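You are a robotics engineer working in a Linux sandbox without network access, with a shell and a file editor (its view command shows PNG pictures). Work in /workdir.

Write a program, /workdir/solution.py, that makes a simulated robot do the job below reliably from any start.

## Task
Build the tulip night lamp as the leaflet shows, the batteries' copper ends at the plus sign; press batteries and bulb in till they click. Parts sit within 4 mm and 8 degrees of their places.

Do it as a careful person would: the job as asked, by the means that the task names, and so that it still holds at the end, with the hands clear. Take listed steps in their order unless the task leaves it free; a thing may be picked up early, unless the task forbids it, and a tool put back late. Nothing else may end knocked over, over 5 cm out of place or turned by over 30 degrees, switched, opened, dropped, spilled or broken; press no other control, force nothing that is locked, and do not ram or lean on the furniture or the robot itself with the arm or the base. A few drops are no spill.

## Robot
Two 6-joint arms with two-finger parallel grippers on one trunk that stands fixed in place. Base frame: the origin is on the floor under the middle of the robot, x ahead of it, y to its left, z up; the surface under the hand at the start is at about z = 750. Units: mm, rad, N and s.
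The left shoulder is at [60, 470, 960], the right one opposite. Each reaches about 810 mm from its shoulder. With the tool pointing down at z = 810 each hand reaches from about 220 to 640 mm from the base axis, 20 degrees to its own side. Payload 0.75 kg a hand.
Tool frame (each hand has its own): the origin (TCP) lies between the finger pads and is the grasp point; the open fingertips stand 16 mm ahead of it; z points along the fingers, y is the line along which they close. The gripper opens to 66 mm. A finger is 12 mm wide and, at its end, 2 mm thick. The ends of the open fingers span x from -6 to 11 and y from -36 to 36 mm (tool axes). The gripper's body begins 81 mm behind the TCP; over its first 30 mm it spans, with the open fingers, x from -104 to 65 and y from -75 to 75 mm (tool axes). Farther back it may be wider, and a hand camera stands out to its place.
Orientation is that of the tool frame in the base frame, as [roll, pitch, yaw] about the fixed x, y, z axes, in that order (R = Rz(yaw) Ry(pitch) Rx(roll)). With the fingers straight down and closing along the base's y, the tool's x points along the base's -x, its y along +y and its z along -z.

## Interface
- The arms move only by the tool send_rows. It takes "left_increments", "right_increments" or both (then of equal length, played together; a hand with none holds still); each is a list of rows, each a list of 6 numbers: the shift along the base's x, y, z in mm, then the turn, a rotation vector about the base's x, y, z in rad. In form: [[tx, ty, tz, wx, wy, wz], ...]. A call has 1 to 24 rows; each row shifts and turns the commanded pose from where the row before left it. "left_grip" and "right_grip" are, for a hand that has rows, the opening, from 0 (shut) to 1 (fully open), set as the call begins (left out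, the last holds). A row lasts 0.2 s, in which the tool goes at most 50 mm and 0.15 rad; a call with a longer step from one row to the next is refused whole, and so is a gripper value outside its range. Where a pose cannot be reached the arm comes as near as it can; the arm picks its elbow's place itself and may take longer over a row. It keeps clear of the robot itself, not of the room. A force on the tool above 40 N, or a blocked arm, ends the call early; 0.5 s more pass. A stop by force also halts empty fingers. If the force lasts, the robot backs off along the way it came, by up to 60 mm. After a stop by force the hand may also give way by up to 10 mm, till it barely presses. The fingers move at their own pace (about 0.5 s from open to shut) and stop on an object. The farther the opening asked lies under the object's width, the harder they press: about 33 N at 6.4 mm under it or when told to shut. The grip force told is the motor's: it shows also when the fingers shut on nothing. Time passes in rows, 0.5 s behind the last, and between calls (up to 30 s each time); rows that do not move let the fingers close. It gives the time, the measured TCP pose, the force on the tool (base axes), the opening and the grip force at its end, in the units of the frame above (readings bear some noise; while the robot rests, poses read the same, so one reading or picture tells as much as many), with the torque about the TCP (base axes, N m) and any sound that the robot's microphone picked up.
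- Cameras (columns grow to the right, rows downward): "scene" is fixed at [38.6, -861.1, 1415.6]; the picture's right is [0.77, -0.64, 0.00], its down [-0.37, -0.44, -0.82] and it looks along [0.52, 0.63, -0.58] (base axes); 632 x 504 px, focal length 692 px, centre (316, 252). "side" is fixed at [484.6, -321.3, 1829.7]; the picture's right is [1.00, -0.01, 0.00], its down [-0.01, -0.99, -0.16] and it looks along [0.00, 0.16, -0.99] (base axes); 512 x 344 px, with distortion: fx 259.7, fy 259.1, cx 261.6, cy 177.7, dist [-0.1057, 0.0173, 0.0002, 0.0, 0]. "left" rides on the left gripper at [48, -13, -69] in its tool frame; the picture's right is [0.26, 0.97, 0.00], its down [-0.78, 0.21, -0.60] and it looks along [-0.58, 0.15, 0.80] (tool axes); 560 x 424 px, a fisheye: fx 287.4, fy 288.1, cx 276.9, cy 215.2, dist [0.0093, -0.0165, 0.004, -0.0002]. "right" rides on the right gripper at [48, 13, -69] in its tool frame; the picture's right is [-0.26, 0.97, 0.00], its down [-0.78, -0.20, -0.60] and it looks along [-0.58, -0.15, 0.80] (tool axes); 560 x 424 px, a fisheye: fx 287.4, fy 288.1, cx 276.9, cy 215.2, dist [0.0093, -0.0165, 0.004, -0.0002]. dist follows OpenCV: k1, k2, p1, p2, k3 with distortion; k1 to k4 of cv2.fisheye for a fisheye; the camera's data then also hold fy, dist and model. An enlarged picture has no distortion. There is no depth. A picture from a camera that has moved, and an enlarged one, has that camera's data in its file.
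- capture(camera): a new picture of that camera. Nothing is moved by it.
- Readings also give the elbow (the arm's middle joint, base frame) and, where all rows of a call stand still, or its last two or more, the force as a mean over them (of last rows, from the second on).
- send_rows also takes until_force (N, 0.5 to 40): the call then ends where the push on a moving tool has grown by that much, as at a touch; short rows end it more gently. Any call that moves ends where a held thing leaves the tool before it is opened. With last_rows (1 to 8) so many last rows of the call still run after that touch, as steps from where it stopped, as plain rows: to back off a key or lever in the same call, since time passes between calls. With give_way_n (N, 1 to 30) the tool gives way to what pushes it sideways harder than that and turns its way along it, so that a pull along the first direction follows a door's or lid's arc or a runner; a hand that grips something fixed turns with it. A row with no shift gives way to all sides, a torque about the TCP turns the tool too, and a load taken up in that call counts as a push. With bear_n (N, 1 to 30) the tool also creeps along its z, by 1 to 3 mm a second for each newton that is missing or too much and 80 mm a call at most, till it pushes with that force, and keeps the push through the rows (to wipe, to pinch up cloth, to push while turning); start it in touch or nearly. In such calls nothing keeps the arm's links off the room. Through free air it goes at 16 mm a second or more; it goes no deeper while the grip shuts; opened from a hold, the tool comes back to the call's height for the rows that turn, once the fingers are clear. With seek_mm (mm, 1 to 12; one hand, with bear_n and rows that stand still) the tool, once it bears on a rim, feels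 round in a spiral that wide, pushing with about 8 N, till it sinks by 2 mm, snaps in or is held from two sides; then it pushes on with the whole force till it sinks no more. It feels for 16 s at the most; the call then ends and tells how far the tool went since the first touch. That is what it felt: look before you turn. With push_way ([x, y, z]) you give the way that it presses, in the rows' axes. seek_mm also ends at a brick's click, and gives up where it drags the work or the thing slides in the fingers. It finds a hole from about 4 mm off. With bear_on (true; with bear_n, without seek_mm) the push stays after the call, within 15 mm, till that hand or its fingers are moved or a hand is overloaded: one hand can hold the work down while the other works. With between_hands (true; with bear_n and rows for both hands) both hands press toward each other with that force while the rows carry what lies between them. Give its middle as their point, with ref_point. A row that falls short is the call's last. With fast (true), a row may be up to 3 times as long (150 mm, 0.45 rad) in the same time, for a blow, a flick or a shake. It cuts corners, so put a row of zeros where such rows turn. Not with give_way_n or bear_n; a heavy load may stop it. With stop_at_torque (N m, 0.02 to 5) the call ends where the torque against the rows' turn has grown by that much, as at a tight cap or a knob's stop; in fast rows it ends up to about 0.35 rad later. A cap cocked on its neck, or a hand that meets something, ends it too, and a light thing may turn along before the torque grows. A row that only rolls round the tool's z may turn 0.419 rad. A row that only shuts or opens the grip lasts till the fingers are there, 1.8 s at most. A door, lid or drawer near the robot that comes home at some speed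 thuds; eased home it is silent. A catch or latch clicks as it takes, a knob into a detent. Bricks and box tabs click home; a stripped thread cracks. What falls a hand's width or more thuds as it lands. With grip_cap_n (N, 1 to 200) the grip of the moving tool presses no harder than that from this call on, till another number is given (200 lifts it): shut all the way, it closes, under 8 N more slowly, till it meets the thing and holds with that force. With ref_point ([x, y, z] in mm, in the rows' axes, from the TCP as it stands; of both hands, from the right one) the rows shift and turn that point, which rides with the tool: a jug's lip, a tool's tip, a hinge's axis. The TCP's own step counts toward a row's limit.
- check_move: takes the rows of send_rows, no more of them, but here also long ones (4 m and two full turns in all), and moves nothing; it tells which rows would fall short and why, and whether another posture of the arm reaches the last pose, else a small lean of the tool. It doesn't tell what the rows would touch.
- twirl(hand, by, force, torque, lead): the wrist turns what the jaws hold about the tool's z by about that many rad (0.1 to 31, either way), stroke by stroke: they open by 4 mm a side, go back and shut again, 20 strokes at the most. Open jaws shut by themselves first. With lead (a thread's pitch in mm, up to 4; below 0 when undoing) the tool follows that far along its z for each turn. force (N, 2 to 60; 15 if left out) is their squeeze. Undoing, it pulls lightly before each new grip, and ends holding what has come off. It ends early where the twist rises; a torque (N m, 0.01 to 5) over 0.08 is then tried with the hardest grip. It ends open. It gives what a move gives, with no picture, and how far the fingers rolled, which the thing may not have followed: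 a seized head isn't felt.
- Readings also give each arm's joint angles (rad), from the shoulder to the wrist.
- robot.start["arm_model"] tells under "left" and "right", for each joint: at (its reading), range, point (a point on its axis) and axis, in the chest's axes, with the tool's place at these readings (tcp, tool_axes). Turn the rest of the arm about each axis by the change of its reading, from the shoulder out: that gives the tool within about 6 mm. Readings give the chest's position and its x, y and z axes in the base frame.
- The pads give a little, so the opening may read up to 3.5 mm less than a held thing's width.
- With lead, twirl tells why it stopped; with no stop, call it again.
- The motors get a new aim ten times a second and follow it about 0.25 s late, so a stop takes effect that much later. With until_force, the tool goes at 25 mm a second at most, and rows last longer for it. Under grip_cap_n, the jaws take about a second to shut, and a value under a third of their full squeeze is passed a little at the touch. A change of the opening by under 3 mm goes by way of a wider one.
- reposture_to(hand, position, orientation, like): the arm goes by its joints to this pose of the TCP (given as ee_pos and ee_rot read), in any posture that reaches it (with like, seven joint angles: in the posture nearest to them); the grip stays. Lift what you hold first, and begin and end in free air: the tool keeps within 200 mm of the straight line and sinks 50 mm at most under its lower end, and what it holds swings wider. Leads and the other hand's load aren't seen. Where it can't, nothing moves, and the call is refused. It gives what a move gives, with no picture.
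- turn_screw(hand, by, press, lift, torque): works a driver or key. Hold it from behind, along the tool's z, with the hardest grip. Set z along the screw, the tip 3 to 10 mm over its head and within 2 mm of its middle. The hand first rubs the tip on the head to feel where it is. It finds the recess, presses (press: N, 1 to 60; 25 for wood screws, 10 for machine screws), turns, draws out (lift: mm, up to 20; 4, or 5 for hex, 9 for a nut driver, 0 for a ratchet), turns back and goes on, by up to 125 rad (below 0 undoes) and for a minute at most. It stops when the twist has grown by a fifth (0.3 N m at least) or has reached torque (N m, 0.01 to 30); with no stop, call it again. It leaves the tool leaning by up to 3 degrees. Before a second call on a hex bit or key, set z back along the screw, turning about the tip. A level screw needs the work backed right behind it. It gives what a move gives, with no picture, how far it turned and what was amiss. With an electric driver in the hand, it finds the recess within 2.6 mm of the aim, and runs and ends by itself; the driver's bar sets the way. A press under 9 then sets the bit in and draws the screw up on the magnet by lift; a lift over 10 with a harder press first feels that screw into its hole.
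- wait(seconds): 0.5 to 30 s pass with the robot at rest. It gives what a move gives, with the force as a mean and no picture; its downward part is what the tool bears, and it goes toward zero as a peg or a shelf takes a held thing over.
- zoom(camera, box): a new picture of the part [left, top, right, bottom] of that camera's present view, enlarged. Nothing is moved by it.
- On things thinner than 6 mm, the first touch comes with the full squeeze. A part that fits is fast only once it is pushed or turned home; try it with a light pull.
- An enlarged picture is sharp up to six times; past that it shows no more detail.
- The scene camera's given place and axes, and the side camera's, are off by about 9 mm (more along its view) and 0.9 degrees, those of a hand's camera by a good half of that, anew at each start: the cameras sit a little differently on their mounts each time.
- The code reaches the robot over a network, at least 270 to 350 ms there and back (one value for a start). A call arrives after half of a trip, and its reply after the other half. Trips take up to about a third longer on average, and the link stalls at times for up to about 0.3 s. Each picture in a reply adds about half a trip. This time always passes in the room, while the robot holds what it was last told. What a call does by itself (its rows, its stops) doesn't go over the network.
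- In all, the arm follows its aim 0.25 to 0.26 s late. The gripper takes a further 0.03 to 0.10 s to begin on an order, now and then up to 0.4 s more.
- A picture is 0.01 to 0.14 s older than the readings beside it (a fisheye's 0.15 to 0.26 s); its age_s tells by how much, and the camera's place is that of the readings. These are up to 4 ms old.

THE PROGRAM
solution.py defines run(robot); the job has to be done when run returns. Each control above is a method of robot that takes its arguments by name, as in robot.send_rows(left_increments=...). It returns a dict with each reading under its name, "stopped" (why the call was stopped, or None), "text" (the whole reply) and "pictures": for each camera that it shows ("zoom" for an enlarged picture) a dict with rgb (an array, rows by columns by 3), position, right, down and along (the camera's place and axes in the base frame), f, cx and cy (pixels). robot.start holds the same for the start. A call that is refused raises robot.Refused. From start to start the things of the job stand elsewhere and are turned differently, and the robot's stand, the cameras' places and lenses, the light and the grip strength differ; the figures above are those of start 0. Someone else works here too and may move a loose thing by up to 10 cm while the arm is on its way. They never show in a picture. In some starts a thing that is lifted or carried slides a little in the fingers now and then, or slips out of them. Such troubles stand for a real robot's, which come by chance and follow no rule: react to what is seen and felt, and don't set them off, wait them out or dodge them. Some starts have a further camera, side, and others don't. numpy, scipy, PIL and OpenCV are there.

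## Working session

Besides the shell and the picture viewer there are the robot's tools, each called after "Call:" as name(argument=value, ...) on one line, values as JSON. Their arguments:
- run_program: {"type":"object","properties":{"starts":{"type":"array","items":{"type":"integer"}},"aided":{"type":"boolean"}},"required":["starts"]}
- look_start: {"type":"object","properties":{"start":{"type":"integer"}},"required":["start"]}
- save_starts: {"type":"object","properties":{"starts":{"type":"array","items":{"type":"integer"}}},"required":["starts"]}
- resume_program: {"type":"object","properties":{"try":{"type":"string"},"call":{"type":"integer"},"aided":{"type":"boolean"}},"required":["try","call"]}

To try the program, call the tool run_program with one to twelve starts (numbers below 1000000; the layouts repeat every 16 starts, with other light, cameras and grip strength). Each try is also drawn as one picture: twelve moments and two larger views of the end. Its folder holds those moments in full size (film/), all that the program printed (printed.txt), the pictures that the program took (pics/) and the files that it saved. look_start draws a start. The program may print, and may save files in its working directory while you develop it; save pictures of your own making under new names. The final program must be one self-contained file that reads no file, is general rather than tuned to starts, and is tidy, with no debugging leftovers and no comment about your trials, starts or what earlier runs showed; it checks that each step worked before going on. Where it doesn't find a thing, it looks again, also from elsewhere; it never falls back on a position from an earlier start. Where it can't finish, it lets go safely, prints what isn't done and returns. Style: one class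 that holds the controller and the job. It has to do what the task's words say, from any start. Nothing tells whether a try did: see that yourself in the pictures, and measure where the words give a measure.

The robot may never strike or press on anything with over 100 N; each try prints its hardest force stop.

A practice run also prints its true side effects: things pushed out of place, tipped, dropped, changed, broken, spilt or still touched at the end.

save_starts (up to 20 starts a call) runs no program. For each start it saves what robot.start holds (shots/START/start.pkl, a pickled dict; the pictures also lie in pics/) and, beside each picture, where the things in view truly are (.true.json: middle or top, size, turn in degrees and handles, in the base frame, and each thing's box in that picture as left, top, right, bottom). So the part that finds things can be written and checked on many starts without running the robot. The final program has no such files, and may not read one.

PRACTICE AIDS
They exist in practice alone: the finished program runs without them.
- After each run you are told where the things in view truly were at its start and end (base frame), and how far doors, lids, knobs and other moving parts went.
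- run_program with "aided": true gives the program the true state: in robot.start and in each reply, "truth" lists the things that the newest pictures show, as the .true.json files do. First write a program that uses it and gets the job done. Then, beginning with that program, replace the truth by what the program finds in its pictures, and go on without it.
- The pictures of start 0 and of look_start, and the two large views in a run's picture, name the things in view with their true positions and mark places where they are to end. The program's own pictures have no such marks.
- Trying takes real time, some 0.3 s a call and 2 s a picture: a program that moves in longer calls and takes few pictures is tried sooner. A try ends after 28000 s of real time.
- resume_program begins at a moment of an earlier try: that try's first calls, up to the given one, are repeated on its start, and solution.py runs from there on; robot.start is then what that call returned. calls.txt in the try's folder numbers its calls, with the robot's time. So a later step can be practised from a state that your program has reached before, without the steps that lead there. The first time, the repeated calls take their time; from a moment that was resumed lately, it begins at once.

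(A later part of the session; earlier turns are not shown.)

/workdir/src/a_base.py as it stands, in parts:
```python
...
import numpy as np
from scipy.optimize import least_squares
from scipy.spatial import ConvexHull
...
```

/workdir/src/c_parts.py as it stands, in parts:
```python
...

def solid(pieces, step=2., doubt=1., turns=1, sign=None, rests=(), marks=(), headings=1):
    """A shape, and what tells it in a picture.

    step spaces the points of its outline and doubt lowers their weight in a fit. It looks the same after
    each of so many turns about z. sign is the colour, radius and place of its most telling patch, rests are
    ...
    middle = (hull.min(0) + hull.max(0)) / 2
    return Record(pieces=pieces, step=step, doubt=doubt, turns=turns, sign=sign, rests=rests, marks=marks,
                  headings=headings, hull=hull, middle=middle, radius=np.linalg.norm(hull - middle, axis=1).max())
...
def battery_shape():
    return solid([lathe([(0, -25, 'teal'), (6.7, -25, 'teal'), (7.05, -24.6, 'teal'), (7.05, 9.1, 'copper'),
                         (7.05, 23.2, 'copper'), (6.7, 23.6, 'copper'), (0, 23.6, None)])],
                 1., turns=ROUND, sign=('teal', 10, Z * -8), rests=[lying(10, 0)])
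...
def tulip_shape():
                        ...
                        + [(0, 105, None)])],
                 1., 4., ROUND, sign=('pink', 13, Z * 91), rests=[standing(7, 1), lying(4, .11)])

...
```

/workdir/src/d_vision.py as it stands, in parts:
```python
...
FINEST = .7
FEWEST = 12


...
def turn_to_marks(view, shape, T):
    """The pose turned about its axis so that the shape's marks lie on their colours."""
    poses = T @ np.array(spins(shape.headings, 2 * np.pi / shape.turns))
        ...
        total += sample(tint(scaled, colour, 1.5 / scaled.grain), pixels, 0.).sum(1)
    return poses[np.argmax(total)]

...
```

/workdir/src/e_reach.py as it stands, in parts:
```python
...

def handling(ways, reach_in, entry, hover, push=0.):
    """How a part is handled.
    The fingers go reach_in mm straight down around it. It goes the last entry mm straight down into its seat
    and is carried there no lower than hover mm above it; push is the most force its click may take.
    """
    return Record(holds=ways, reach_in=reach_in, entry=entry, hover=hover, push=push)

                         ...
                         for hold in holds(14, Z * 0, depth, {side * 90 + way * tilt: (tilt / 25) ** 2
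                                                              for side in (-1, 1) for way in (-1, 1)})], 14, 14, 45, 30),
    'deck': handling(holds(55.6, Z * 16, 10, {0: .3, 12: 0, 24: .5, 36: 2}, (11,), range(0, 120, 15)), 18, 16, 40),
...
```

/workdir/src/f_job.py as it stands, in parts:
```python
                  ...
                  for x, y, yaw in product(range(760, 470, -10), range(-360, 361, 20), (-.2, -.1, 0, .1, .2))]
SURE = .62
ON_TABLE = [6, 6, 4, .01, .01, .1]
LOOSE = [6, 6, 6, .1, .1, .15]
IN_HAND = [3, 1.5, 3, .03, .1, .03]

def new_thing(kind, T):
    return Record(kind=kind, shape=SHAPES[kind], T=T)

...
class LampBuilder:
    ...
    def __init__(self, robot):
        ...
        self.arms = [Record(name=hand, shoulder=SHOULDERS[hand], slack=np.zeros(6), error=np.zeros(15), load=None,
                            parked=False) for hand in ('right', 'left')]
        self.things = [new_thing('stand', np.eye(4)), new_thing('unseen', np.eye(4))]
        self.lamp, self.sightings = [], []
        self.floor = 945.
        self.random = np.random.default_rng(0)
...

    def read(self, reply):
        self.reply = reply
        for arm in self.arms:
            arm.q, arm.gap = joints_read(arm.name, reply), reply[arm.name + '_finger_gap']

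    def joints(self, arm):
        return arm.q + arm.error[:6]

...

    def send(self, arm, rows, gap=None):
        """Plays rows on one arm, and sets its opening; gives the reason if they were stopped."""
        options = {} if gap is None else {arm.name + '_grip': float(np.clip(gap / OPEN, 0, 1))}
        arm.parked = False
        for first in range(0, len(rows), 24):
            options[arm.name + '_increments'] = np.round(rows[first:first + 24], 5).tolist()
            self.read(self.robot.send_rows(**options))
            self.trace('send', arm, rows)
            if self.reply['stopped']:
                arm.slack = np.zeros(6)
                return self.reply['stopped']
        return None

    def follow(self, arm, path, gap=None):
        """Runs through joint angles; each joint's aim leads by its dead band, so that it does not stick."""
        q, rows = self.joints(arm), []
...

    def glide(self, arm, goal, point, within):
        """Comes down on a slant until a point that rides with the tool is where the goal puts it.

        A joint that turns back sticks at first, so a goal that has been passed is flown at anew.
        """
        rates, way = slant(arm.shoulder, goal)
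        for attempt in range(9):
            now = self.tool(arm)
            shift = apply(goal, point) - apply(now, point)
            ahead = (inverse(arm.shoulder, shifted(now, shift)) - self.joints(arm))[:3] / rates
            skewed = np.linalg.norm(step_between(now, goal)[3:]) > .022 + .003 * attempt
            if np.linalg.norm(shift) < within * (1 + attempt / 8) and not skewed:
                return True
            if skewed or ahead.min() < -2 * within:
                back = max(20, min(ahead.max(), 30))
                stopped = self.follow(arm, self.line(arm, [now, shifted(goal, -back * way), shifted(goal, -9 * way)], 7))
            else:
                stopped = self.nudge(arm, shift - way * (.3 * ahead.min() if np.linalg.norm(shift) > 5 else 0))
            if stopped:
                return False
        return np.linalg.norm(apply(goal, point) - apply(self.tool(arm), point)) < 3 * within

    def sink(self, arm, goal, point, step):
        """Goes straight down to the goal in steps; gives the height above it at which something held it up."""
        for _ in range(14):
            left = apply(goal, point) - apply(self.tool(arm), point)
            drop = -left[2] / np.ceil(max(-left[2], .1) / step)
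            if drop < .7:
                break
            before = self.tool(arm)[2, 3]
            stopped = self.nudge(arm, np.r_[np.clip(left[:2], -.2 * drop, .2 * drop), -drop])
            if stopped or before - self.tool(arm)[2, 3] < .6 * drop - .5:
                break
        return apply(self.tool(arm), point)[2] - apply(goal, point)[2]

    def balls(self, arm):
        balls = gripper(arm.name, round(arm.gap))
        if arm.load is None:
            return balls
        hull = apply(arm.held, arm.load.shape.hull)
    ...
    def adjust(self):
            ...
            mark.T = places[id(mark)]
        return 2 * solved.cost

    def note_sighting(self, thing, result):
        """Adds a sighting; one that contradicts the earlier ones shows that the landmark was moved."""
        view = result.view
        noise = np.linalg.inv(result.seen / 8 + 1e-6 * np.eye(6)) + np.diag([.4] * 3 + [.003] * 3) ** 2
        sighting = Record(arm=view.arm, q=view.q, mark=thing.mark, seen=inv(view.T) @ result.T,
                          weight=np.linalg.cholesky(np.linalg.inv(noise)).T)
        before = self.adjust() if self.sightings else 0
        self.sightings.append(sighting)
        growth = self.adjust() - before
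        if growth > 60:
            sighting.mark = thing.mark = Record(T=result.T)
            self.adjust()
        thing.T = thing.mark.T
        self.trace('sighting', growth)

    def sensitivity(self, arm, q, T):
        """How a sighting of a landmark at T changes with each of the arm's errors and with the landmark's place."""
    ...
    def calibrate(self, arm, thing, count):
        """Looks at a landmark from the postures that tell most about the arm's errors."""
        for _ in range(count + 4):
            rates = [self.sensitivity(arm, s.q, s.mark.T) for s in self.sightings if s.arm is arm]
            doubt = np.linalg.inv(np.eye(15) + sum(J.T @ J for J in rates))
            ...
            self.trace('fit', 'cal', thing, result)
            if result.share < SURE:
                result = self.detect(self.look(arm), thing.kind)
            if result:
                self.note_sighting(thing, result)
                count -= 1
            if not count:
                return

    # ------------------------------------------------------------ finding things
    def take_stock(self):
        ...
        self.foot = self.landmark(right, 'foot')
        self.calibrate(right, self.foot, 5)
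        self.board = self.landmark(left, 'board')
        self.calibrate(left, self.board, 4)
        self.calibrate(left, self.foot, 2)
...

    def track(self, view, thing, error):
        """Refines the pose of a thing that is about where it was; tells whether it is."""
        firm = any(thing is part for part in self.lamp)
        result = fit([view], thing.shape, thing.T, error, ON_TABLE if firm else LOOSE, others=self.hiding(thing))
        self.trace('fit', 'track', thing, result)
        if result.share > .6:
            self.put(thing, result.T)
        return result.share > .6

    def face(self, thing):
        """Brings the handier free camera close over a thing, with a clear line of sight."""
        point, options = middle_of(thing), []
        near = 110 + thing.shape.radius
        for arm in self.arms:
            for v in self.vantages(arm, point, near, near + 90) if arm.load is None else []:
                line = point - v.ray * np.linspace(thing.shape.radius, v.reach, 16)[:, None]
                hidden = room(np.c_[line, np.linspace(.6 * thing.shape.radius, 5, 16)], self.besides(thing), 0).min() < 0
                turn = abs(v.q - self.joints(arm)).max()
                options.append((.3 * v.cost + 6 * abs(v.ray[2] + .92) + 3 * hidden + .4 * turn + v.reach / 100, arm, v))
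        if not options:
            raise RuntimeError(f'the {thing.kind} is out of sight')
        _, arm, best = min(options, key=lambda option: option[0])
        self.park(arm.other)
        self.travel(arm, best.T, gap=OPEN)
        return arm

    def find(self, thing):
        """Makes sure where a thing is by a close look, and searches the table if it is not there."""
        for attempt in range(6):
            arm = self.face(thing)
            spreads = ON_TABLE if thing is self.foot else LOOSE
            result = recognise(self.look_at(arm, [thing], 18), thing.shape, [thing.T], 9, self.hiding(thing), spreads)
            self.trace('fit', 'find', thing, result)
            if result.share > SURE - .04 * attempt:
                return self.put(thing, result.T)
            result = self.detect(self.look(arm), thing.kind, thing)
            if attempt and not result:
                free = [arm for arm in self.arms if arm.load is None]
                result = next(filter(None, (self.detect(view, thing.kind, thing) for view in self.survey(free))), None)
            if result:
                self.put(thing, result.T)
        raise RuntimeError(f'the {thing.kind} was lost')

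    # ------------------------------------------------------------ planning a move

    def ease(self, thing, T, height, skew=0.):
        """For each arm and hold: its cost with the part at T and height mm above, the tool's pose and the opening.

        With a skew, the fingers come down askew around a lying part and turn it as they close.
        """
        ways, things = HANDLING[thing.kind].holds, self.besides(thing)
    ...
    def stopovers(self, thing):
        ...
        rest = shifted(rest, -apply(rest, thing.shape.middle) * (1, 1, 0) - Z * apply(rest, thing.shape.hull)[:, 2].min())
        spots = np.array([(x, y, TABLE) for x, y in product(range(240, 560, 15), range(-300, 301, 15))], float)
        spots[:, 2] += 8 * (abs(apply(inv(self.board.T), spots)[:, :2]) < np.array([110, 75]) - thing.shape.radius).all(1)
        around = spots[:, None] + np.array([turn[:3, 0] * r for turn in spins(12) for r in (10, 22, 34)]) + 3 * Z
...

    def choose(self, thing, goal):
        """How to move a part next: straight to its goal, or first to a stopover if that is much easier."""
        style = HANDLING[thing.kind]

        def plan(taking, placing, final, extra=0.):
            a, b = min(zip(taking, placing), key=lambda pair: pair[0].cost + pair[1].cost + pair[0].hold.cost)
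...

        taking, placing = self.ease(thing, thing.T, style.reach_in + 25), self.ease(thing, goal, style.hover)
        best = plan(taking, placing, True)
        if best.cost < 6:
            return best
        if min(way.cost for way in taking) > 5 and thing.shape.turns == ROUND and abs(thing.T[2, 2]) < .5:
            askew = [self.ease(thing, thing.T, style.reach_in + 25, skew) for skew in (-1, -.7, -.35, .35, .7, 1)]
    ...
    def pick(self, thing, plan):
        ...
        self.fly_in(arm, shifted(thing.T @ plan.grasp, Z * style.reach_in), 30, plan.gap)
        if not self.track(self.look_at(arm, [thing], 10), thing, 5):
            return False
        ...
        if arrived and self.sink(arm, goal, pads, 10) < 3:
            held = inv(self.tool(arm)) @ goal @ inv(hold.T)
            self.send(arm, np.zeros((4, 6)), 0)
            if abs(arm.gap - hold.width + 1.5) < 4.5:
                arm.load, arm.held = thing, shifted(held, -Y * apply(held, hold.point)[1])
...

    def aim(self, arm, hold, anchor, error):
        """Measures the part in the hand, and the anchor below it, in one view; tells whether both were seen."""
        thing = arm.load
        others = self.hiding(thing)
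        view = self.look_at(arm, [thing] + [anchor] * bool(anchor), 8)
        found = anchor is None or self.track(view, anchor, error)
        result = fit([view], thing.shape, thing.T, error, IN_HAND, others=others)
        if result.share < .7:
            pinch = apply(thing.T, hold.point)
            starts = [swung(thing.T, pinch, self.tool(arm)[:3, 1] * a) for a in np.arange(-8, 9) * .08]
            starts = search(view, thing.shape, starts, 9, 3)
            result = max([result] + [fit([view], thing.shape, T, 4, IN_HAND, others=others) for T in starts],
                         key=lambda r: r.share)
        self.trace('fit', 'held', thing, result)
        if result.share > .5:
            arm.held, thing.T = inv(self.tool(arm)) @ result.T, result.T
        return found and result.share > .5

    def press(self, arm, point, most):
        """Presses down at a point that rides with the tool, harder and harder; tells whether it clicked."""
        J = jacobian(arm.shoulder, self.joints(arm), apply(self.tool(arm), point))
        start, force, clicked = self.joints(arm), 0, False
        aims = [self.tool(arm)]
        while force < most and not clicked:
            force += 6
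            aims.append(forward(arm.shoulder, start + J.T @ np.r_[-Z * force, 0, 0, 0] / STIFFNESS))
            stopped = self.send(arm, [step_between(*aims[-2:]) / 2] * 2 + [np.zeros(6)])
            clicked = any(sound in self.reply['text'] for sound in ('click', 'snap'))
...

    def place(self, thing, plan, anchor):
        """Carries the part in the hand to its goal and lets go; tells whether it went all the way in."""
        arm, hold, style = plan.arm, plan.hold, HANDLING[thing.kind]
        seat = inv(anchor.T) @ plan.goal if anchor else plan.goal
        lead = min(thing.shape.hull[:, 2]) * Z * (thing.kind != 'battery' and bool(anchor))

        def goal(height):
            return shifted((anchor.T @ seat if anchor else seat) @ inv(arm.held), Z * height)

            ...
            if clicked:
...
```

View /workdir/pics/m.png

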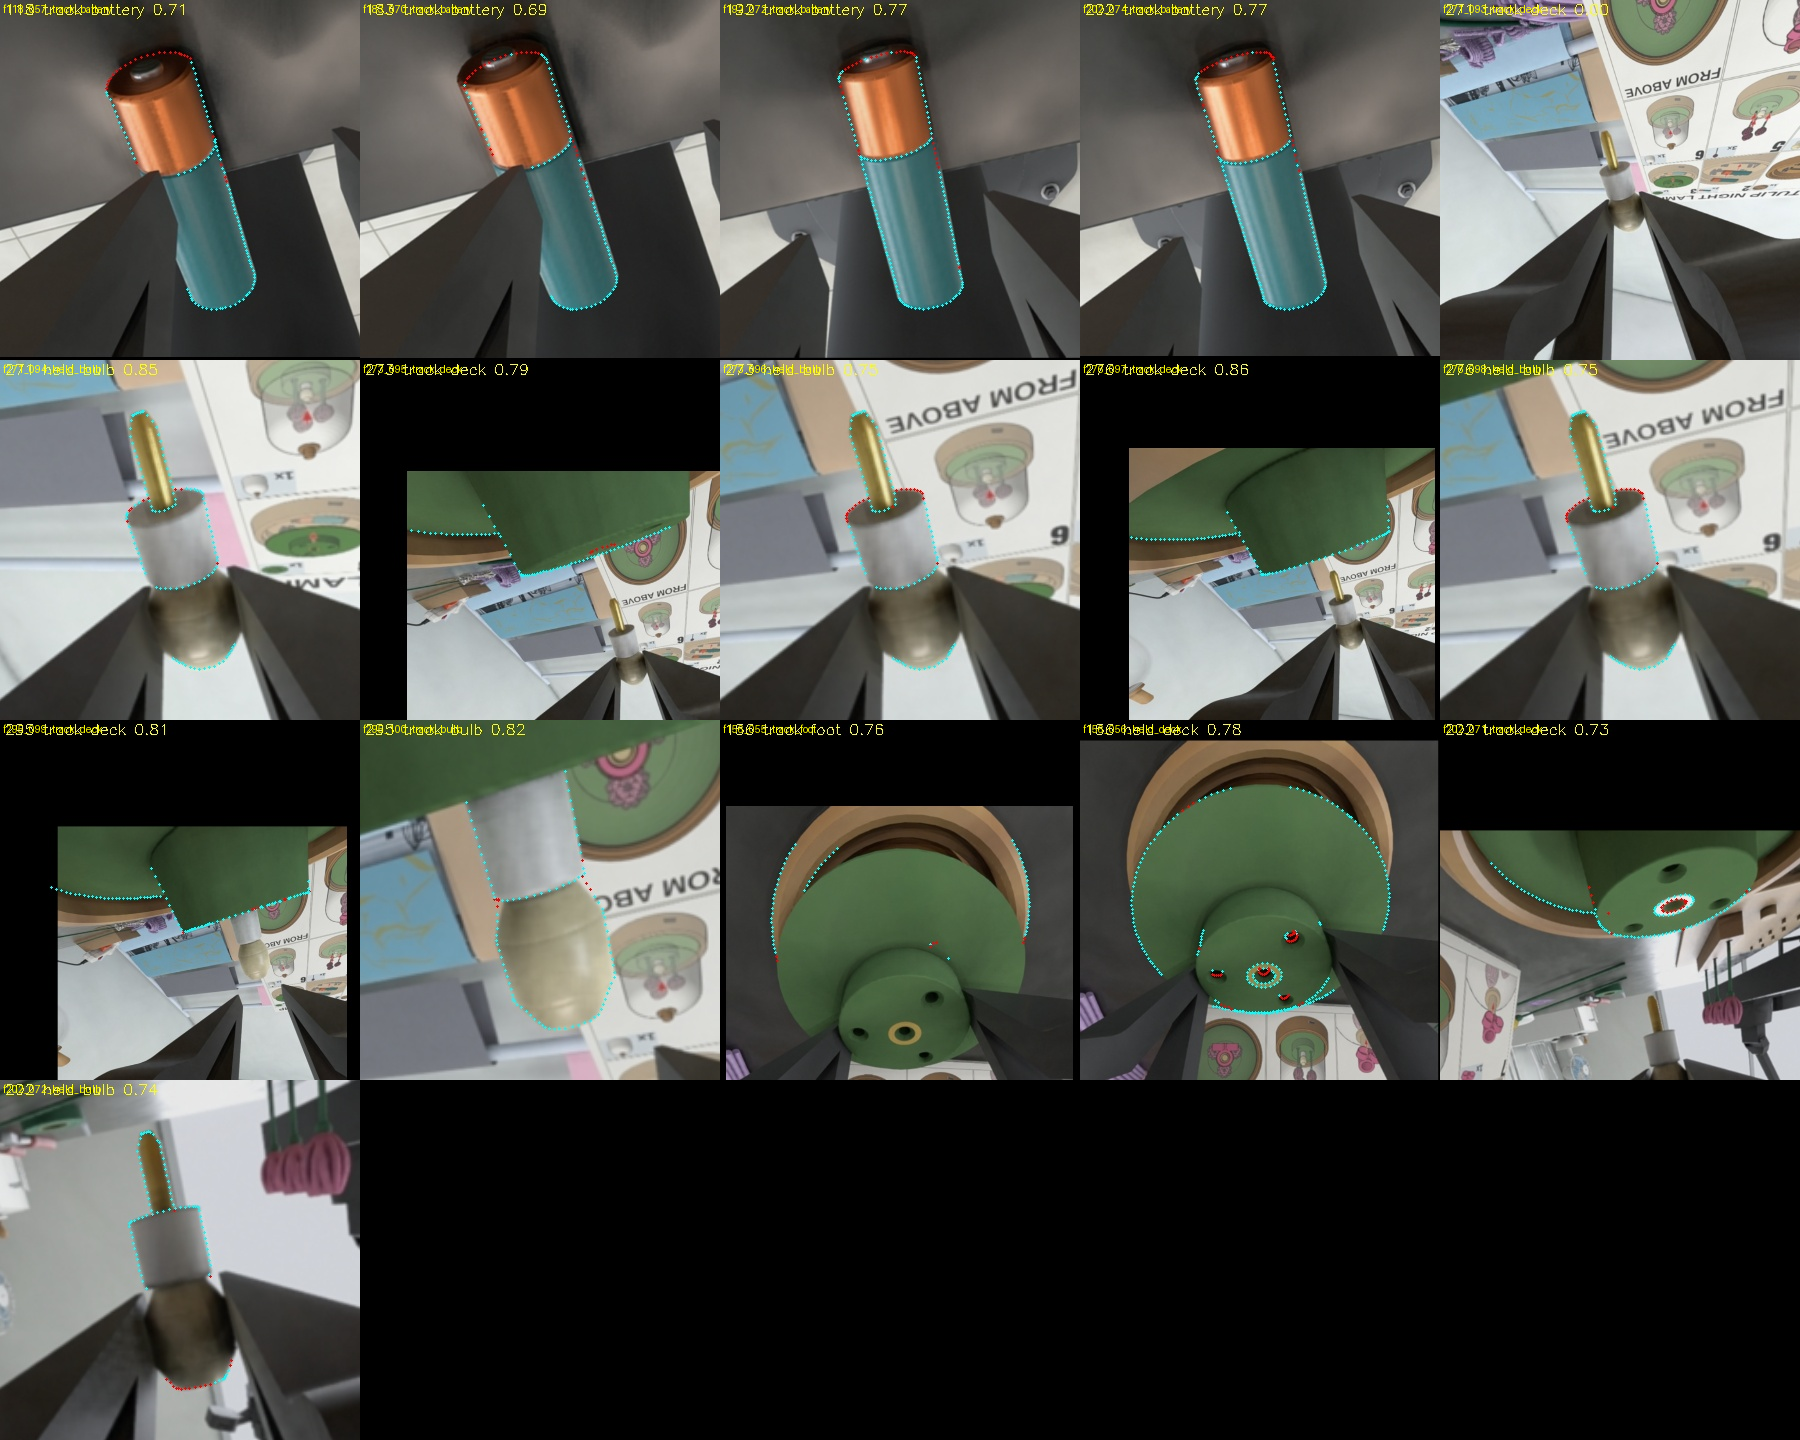

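```bash
cd /workdir && python3 - <<'E'
from ed import *
rep('a_base.py','from scipy.optimize','from scipy.linalg import block_diag\nfrom scipy.optimize')
fn('d_vision.py','fit','''
def fit(views, shape, T, error, spreads, others=()):
    """The shape's pose, as the first view has it, that best explains the edges in all the views.

    It is drawn toward the pose T, which is up to error mm off and is trusted to the six spreads along and about
    its own axes. Each further camera may be a little off, and each view may swell or shrink the outline.
    """
    plays = [1e-3] + [1. if view.arm is views[0].arm else 3. for view in views[1:]]
    spreads = np.concatenate([spreads] + [[play, play, play, .5, .5] for play in plays])
    start, own = T, np.zeros((len(views), 5))
    for reach in [error, *np.geomspace(error, FINEST, 2 + int(1.6 * np.log(error / FINEST))), FINEST]:
        scaled = [coarser(view, apply(T, shape.middle), reach / 4) for view in views]
        found = [find_edges(view, shape, shifted(T, slip), max(2.5, (reach + shape.fuzz) / view.grain), others)
                 for view, slip in zip(scaled, own[:, :3])]
        for width in (2.5, 1.5, 1.):
            off = inv(start) @ T
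            rates = [block_diag(off[:3, :3], off[:3, :3], np.eye(own.size)) / spreads[:, None]]
            misses = [-np.r_[untwist(off), own.ravel()] / spreads]
            for i, (view, edges) in enumerate(zip(scaled, found)):
                if edges is None:
                    continue
                r, J = misfit(view, edges, shifted(T, own[i, :3]))
                fuzzy = (edges.colours == 'pink') & (shape.fuzz > 0)
                blur = np.hypot(1, fuzzy * shape.fuzz / view.grain)
                edges.good = (abs(r) < np.maximum(1.3 * blur, .45 / view.grain)) & (edges.worth > .07)
                swell = np.c_[~fuzzy, fuzzy] * blur[:, None]
                r -= swell @ own[i, 3:]
                weight = np.sqrt(np.minimum(3 * edges.worth, 1) / ALIKE) / (1 + (r / width / blur) ** 2) / blur
                rate = np.c_[J, np.kron(np.eye(len(views))[i], np.c_[J[:, :3] @ T[:3, :3].T, swell])]
                rates.append(rate * weight[:, None])
                misses.append(r * weight)
            rates = np.vstack(rates)
            doubt = np.linalg.inv(rates.T @ rates)
            step = doubt @ rates.T @ np.concatenate(misses)
            T, own = T @ twist(step[:6]), own + step[6:].reshape(-1, 5)
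    good = found[0].good if found[0] else np.zeros(0)
    return Record(T=T, view=views[0], share=good.sum() / (len(good) + FEWEST), count=len(good), doubt=doubt[:6, :6],
                  edges=found, slips=own[:, :3], scaled=scaled)
''')
rep('d_vision.py','FEWEST = 12\n','FEWEST = 10\nALIKE = 8\n')
rep('d_vision.py','''    return poses[np.argmax(total)]''','''    total[0] += .1 + .25 * np.ptp(total)
    return poses[np.argmax(total)]''')
rep('d_vision.py',"so that the shape's marks lie on their colours.","if that clearly brings the shape's marks onto their colours.")
rep('c_parts.py','step=2., doubt=1., turns','step=2., fuzz=0., turns')
rep('c_parts.py','doubt=doubt','fuzz=fuzz')
rep('c_parts.py','and doubt lowers their weight in a fit.','and fuzz tells how ragged its pink edges are.')
rep('c_parts.py','1., 4., ROUND','1., 1.2, ROUND')
rep('c_parts.py',"(6.7, 23.6, 'copper')","(6.7, 23.6, 'any')")

fn('f_job.py','read','''
    def read(self, reply):
        self.reply = reply
        self.clicked |= any(sound in str(reply.get('heard')) for sound in ('click', 'snap'))
        for arm in self.arms:
            arm.q, arm.gap = joints_read(arm.name, reply), reply[arm.name + '_finger_gap']
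''')
rep('f_job.py',"        self.lamp, self.sightings = [], []\n","        self.lamp, self.sightings, self.discord, self.clicked = [], [], 0, False\n")
rep('f_job.py',"                            parked=False)","                            lag=np.zeros(6), parked=False)")
rep('f_job.py',"shape=SHAPES[kind], T=T)","shape=SHAPES[kind], T=T, views=[])")
fn('f_job.py','send','''
    def send(self, arm, rows, gap=None):
        """Plays rows on one arm, and sets its opening; gives the reason if they were stopped."""
        options = {} if gap is None else {arm.name + '_grip': float(np.clip(gap / OPEN, 0, 1))}
        arm.parked, start = False, self.tool(arm)
        for first in range(0, len(rows), 24):
            options[arm.name + '_increments'] = np.round(rows[first:first + 24], 5).tolist()
            self.read(self.robot.send_rows(**options))
            self.trace('send', arm, rows)
            if self.reply['stopped']:
                arm.slack, arm.lag = np.zeros((2, 6))
                return self.reply['stopped']
        arm.lag = arm.lag + np.sum(rows, 0) - step_between(start, self.tool(arm))
        return None
''')
fn('f_job.py','glide','''
    def glide(self, arm, goal, point, within):
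        """Comes down on a slant until a point that rides with the tool is over the place where the goal puts it.

        A joint that turns back sticks at first, so a goal that has been passed is flown at anew.
        """
        rates, way = slant(arm.shoulder, goal)
        for attempt in range(12):
            now, allowed = self.tool(arm), within * (1 + attempt / 8)
            shift = apply(goal, point) - apply(now, point)
            ahead = (inverse(arm.shoulder, shifted(now, shift - 1.5 * Z)) - self.joints(arm))[:3] / rates
            skewed = np.linalg.norm(step_between(now, goal)[3:]) > .026 + .003 * attempt
            if np.hypot(*shift[:2]) < allowed and -5 < shift[2] < 3 and not skewed:
                return True
            if skewed or ahead.min() < -2 * within:
                poses = [now, shifted(goal, -np.clip(ahead.max(), 20, 30) * way), shifted(goal, -8 * way)]
                stopped = self.follow(arm, self.line(arm, poses, 7))
            else:
                short = np.clip(.35 * ahead.min(), 0, 4) if np.linalg.norm(shift) > 5 else 0
                stopped = self.nudge(arm, shift - way * short)
            if stopped:
                break
        return False
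''')
fn('f_job.py','sink','''
    def sink(self, arm, goal, point, step):
        """Goes straight down to the goal in steps; gives the height above it at which something held it up."""
        arm.lag, self.clicked = np.zeros(6), False
        while True:
            left = apply(goal, point) - apply(self.tool(arm), point)
            drop = -left[2] / np.ceil(max(-left[2], .1) / step)
            if drop < .7 or arm.lag[2] < -4 or self.clicked:
                return -left[2]
            if self.nudge(arm, np.r_[np.clip(left[:2], -.25 * drop, .25 * drop), -drop]):
                return apply(self.tool(arm), point)[2] - apply(goal, point)[2]

    def relax(self, arm):
        """Takes back the push that has built up since the tool began to sink."""
        if arm.lag[2] < -1.5:
            self.send(arm, [-arm.lag / 3] * 3)
''')
fn('f_job.py','note_sighting','''
    def note_sighting(self, thing, result):
        """Adds a sighting; if it contradicts the arm's earlier ones of that landmark, it replaces them."""
        view, noise = result.view, result.doubt + np.diag([.4] * 3 + [.003] * 3) ** 2
        sighting = Record(arm=view.arm, q=view.q, kind=thing.kind, mark=thing.mark, seen=inv(view.T) @ result.T,
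                          weight=np.linalg.cholesky(np.linalg.inv(noise)).T)
        before = self.discord
        self.sightings.append(sighting)
        self.adjust()
        self.trace('sighting', self.discord - before)
        if self.discord > before + 25:
            self.sightings = [s for s in self.sightings if s.arm is not view.arm or s.kind != thing.kind] + [sighting]
            sighting.mark = thing.mark = Record(T=result.T)
            self.adjust()
        thing.T = thing.mark.T
''')
rep('f_job.py',"        return 2 * solved.cost\n","        self.discord = 2 * solved.cost\n")
rep('f_job.py',"        for _ in range(count + 4):\n","        for _ in range(count + 7):\n")
rep('f_job.py','''            if result.share < SURE:
                result = self.detect(self.look(arm), thing.kind)
            if result:
                self.note_sighting(thing, result)
                count -= 1
            if not count:
                return
''','''            if result.share < SURE:
                result = self.detect(self.look(arm), thing.kind)
            if result:
                self.note_sighting(thing, result)
            if sum(s.arm is arm and s.mark is thing.mark for s in self.sightings) >= count:
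                return
''')
rep('f_job.py',"self.calibrate(right, self.foot, 5)","self.calibrate(right, self.foot, 6)")
rep('f_job.py',"self.calibrate(left, self.board, 4)","self.calibrate(left, self.board, 4)")
rep('f_job.py',"SURE = .62","SURE = .68")
rep('f_job.py',"ON_TABLE = [6, 6, 4, .01, .01, .1]","ON_TABLE = [4, 4, 3, .007, .007, .015]")
rep('f_job.py',"IN_HAND = [3, 1.5, 3, .03, .1, .03]","IN_HAND = [2, 1, 2, .04, .1, .04]")
fn('f_job.py','track','''
    def track(self, view, thing, error):
        """Refines the pose of a thing that is about where it was; tells whether it is, or None if out of view."""
        spreads = ON_TABLE if any(thing is part for part in self.lamp) else LOOSE
        result = fit([view] + thing.views, thing.shape, thing.T, error, spreads, self.hiding(thing))
        self.trace('fit', 'track', thing, result)
        if result.share > FAIR:
            self.put(thing, result.T)
        return result.share > FAIR if result.count > 25 else None
''')
rep('f_job.py',"SURE = .68","SURE, FAIR = .68, .55")
fn('f_job.py','face','''
    def face(self, thing):
        """Brings a free camera close over a thing, with a clear line of sight from a new side."""
        point, options = middle_of(thing), []
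        near, steep = 110 + thing.shape.radius, .97 if thing is self.foot else .85
        for arm in self.arms:
            for v in self.vantages(arm, point, near, near + 90) if arm.load is None else []:
                line = point - v.ray * np.linspace(thing.shape.radius, v.reach, 16)[:, None]
                hidden = room(np.c_[line, np.linspace(.6 * thing.shape.radius, 5, 16)], self.besides(thing), 0).min() < 0
                stale = sum(5 * max(0, .9 - angle(v.ray, point - view.T[:3, 3])) + (view.arm is not arm)
                            for view in thing.views)
                effort = .3 * v.cost + .4 * abs(v.q - self.joints(arm)).max() + arm.parked + (arm.name == 'left')
                options.append((effort + 6 * abs(v.ray[2] + steep) + 4 * hidden + stale + v.reach / 100, arm, v))
        if not options:
            raise RuntimeError(f'the {thing.kind} is out of sight')
        _, arm, best = min(options, key=lambda option: option[0])
        self.park(arm.other)
        self.travel(arm, best.T, gap=OPEN)
        return arm
''')
fn('f_job.py','find','''
    def find(self, thing):
        """Makes sure where a thing is, a slim one from two sides, and searches the table if it is not there."""
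        for attempt in range(6):
            thing.views = []
            view = self.look_at(self.face(thing), [thing], 20)
            result = recognise(view, thing.shape, [thing.T], 12, self.hiding(thing), LOOSE)
            self.trace('fit', 'find', thing, result)
            if result.share > SURE - .04 * attempt:
                self.put(thing, result.T)
                if np.ptp(thing.shape.hull[:, 0]) > 50:
                    return
                thing.views = [view]
                view = self.look_at(self.face(thing), [thing], 14)
                if self.track(view, thing, 8):
                    return thing.views.append(view)
            result = self.detect(self.look(view.arm), thing.kind, thing)
            if attempt and not result:
                free = [arm for arm in self.arms if arm.load is None]
                result = next(filter(None, (self.detect(view, thing.kind, thing) for view in self.survey(free))), None)
            if result:
                self.put(thing, result.T)
        raise RuntimeError(f'the {thing.kind} was lost')
''')
rep('f_job.py','''        spots = np.array([(x, y, TABLE) for x, y in product(range(240, 560, 15), range(-300, 301, 15))], float)
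''','''        edge = min(apply(large.T, large.shape.hull)[:, 0].min() for large in (self.foot, self.board))
        spots = np.array(list(product(np.arange(edge + 25, 560, 15), range(-300, 301, 15), [TABLE])))
''')
rep('f_job.py','''            held = inv(self.tool(arm)) @ goal @ inv(hold.T)
''','''            held = inv(self.tool(arm)) @ goal @ inv(hold.T)
            thing.views = []
''')
rep('f_job.py',"if not self.track(self.look_at(arm, [thing], 10), thing, 5):","if not self.track(self.look_at(arm, [thing], 10), thing, 4):")
fn('f_job.py','aim','''
    def aim(self, arm, hold, anchor, error):
        """Measures the part in the hand, and the anchor below it if that is in view; tells whether they are there."""
        thing = arm.load
        others = self.hiding(thing)
        view = self.look_at(arm, [thing] + [anchor] * bool(anchor), 8)
        found = anchor is None or self.track(view, anchor, error) is not False
        pinch = apply(thing.T, hold.point)
        results = [fit([view], thing.shape, thing.T, error, hold.spreads, others)]
        if results[0].share < SURE:
            starts = [swung(thing.T, pinch, self.tool(arm)[:3, 1] * a) for a in np.arange(-8, 9) * .08]
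            results += [fit([view], thing.shape, T, 4, LOOSE, others) for T in search(view, thing.shape, starts, 9, 3)]
        result = max(results, key=lambda r: r.share + .08 * (r is results[0]))
        self.trace('fit', 'held', thing, result)
        if result.share > .5:
            arm.held, thing.T = inv(self.tool(arm)) @ result.T, result.T
        return found and result.share > .5
'''.replace('hold.spreads','IN_HAND'))
fn('f_job.py','press','''
    def press(self, arm, point, most):
        """Presses down at a point that rides with the tool, harder and harder until it clicks."""
        J = jacobian(arm.shoulder, self.joints(arm), apply(self.tool(arm), point))
        row = jacobian(arm.shoulder, self.joints(arm)) @ (J.T @ np.r_[-2.5 * Z, 0, 0, 0] / STIFFNESS)
        for _ in range(0, most, 5):
            if self.clicked or self.send(arm, [row, row, np.zeros(6)]):
                break
''')
rep('e_reach.py',"def handling(ways, reach_in, entry, hover, push=0.):","def handling(ways, reach_in, entry, hover, push=0, within=1.):")
rep('e_reach.py',"push=push)","push=push, within=within)")
rep('e_reach.py',"push is the most force its click may take.","push is the most force its click may take, and it\n    has to be within so many mm of the seat's axis.")
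rep('e_reach.py',"14, 14, 45, 30),","14, 14, 45, 30, .6),")
fn('f_job.py','place','''
    def place(self, thing, plan, anchor):
        """Carries the part in the hand to its goal and lets go; tells whether it got there."""
        arm, hold, style = plan.arm, plan.hold, HANDLING[thing.kind]
        seat = inv(anchor.T) @ plan.goal if anchor else plan.goal
        lead = thing.shape.middle if thing.kind == 'battery' or not anchor else np.zeros(3)
        within = style.within if anchor else 3

        def goal(height):
            return shifted((anchor.T @ seat if anchor else seat) @ inv(arm.held), Z * height)

        for attempt in range(5):
            self.fly_in(arm, goal(style.entry), style.hover - style.entry)
            if not self.holding(arm, hold):
                return False
            if not self.aim(arm, hold, anchor, 5):
                if anchor and attempt:
                    self.rise(arm, style.hover - style.entry)
                    self.find(self.foot)
                    self.park(arm.other)
                continue
            if anchor and not (self.glide(arm, goal(style.entry + 7), apply(arm.held, lead), 3)
                               and self.aim(arm, hold, anchor, 2.5)):
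                continue
            if not self.glide(arm, goal(style.entry), apply(arm.held, lead), within):
                continue
            left = self.sink(arm, goal(-2), apply(arm.held, lead), 6) - 2
            self.trace('sunk', left)
            if anchor and left < style.entry - 5:
                self.press(arm, apply(arm.held, lead), style.push)
            self.relax(arm)
            if not self.clicked:
                self.aim(arm, hold, anchor, 2.5)
            shift, turn = misplacement(thing.shape, self.tool(arm) @ arm.held, anchor.T @ seat if anchor else seat)
            self.trace('seated', shift, turn, self.clicked)
            if self.clicked or shift < (1.5 if anchor and style.push else 4 + within) and turn < 10:
                self.let_go(arm, hold.gap)
                return True
            self.rise(arm, style.hover - left)
            if not self.holding(arm, hold):
                return False
        raise RuntimeError(f'the {thing.kind} would not go into its place')
''')
fn('f_job.py','install','''
    def install(self, thing, anchor, seat):
        """Brings a part to its seat, given in the anchor's frame, and checks that it sits there."""
        for _ in range(8):
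            self.find(thing)
            if self.sits(thing, anchor.T @ seat):
                return self.lamp.append(thing)
            plan = self.choose(thing, anchor.T @ seat)
            self.trace('plan', thing, plan)
            if plan.cost == np.inf:
                raise RuntimeError(f'the {thing.kind} is out of reach')
            if self.pick(thing, plan) and self.place(thing, plan, anchor if plan.final else None) and plan.final:
                thing.T = anchor.T @ seat
                view = self.look_at(plan.arm, [thing, anchor], 8)
                seen = self.track(view, anchor, 3) is not False and self.track(view, thing, 4)
                self.trace('checked', seen, *misplacement(thing.shape, thing.T, anchor.T @ seat))
                if self.clicked or seen and self.sits(thing, anchor.T @ seat):
                    thing.T = anchor.T @ seat if self.clicked else thing.T
                    return self.lamp.append(thing)
        raise RuntimeError(f'the {thing.kind} is not in its place')

    def sits(self, thing, seat):
        shift, turn = misplacement(thing.shape, thing.T, seat)
        return shift < (2 if HANDLING[thing.kind].push else 4) and turn < 7
''')
rep('f_job.py',"                return self.lamp.append(thing)\n            plan","                thing.views = []\n                return self.lamp.append(thing)\n            plan")
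rep('f_job.py',"    def choose(self, thing, goal):","    def choose(self, thing, goal, taking=None):")
rep('f_job.py','''        """How to move a part next: straight to its goal, or first to a stopover if that is much easier."""''','''        """How to move a part next: straight to its goal, or first to a stopover if that is much easier.

        Ways of taking it that are given are good for the move to a stopover only.
        """''')
rep('f_job.py','''        taking, placing = self.ease(thing, thing.T, style.reach_in + 25), self.ease(thing, goal, style.hover)
        best = plan(taking, placing, True)
        if best.cost < 6:
            return best
''','''        here, placing = self.ease(thing, thing.T, style.reach_in + 25), self.ease(thing, goal, style.hover)
        best, taking = plan(here, placing, True), taking or here
        if best.cost < 6:
            return best
''')
rep('f_job.py','''    # ------------------------------------------------------------ the leaflet's steps
''','''    def make_room(self, thing, goal, coming):
        """Moves a part elsewhere if it could hardly be taken once a thing that is yet to come stands there."""
        for _ in range(3):
            taking = self.ease(thing, thing.T, HANDLING[thing.kind].reach_in + 25)
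            self.things.append(coming)
            later = self.ease(thing, thing.T, HANDLING[thing.kind].reach_in + 25)
            cramped = min(way.cost for way in later) > min(way.cost for way in taking) + 3
            plan = cramped and self.choose(thing, goal, taking)
            self.things.pop()
            if not plan or plan.final:
                return
            if thing.views and self.pick(thing, plan) and self.place(thing, plan, None):
                return
            self.find(thing)

    # ------------------------------------------------------------ the leaflet's steps
''')
rep('f_job.py','''        self.install(dome, self.foot, pose(p=Z * 34))
''','''        coming = new_thing('dome', self.foot.T @ pose(p=Z * 34))
        self.make_room(ring, coming.T @ pose(p=Z * 143), coming)
        self.install(dome, self.foot, pose(p=Z * 34))
''')
rep('f_job.py',"self.install(self.loose('ring'), dome,","self.install(ring, dome,")
rep('f_job.py',"deck, dome = self.loose('deck'), self.loose('dome')","deck, dome, ring = (self.loose(kind) for kind in ('deck', 'dome', 'ring'))")
rep('/workdir/dev.py',"rec=r,","rec=r,arm=r['hand'][0],")
rep('/workdir/trace.py',"            if snd: s.say([k for k in r if not k.startswith(('left','right'))])\n","")
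rep('/workdir/trace.py',"s.say('  !',arm.name,r['stopped'],snd,","s.say('  !',arm.name,str(r['stopped'])[:90],r.get('heard'),")
rep('/workdir/trace.py',"print(traceback.format_exc()[-300:])","print(traceback.format_exc()[-60:])")
E
cat > b6.py <<'E'
from dev import *
def case(R,ns,kind,err=8):
    vs=[runview(R,n) for n in ns]; th=vs[0].rec['things']; tr=[t for v in vs for t in v.rec['truth'] if kind in t['name'] and 'board' not in t['name']]
    c=vs[0].T[:3,3]+vs[0].T[:3,2]*100
    T=min([T for k,T in th if k==kind],key=lambda T:np.linalg.norm(pixels_of(vs[0],apply(T,SHAPES[kind].middle))-280))
    oth=[(SHAPES[k],P) for k,P in th if k in('board',)]
    r=fit(vs,SHAPES[kind],T,err,LOOSE,oth); m=apply(r.T,SHAPES[kind].middle); t=min(tr,key=lambda t:np.linalg.norm(t['centre']-m))
    print(ns,kind,'%.2f'%r.share,m-t['centre'],r.T[:3,2],t.get('tilt'),np.sqrt(np.diag(r.doubt))[:3],r.slips[1:]); return drawfit(r,0,360)
R='014_start2'
ims=[case(R,*a) for a in (([118],'battery'),([118,114],'battery'),([183],'battery'),([183,179],'battery'),([192,190],'battery'),([299],'tulip'),([303],'tulip'),([303,299],'tulip'),([310,306,299],'tulip'),([329,325,299],'tulip'))]
sheet(ims,5)
E
OMP_NUM_THREADS=1 python3 b6.py
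```

```text
[118] battery 0.82 [-7.75  0.72  1.37] [ 1.   -0.01 -0.01] 23 [0.77 0.12 0.52] []
[118, 114] battery 0.82 [-7.77  0.71  1.33] [ 1.   -0.01 -0.01] 23 [0.68 0.12 0.45] [[ 0.61  0.42 -1.1 ]]
[183] battery 0.74 [-7.88  1.09  1.82] [ 1.    0.   -0.02] 0 [0.85 0.17 0.56] []
[183, 179] battery 0.74 [-7.99  1.12  1.66] [ 1.    0.   -0.02] 0 [0.75 0.16 0.49] [[ 0.37 -0.03 -1.1 ]]
[192, 190] battery 0.77 [-7.94  0.69  1.67] [ 1.    0.   -0.01] 0 [0.61 0.1  0.27] [[ 0.08  0.09 -0.56]]
[299] tulip 0.94 [-5.43  0.18  0.13] [ 0.02 -0.    1.  ] 3 [0.23 3.97 3.58] []
[303] tulip 0.83 [-5.35  0.54 -2.98] [0.   0.01 1.  ] 2 [3.69 2.02 1.71] []
[303, 299] tulip 0.75 [-6.11 -0.99 -0.75] [-0.01 -0.    1.  ] 2 [1.76 1.01 1.46] [[ 4.03 -0.73  3.41]]
[310, 306, 299] tulip 0.49 [-6.94 -1.58  1.08] [ 0.04 -0.    1.  ] 4 [1.39 0.97 1.24] [[ 2.09  0.57  0.25]
 [ 3.52 -0.23  2.46]]
[329, 325, 299] tulip 0.86 [-7.07  0.27  0.5 ] [0.   0.09 1.  ] 5 [1.49 0.63 0.77] [[ 3.84  0.31  1.94]
 [ 3.87 -3.37  2.27]]
```

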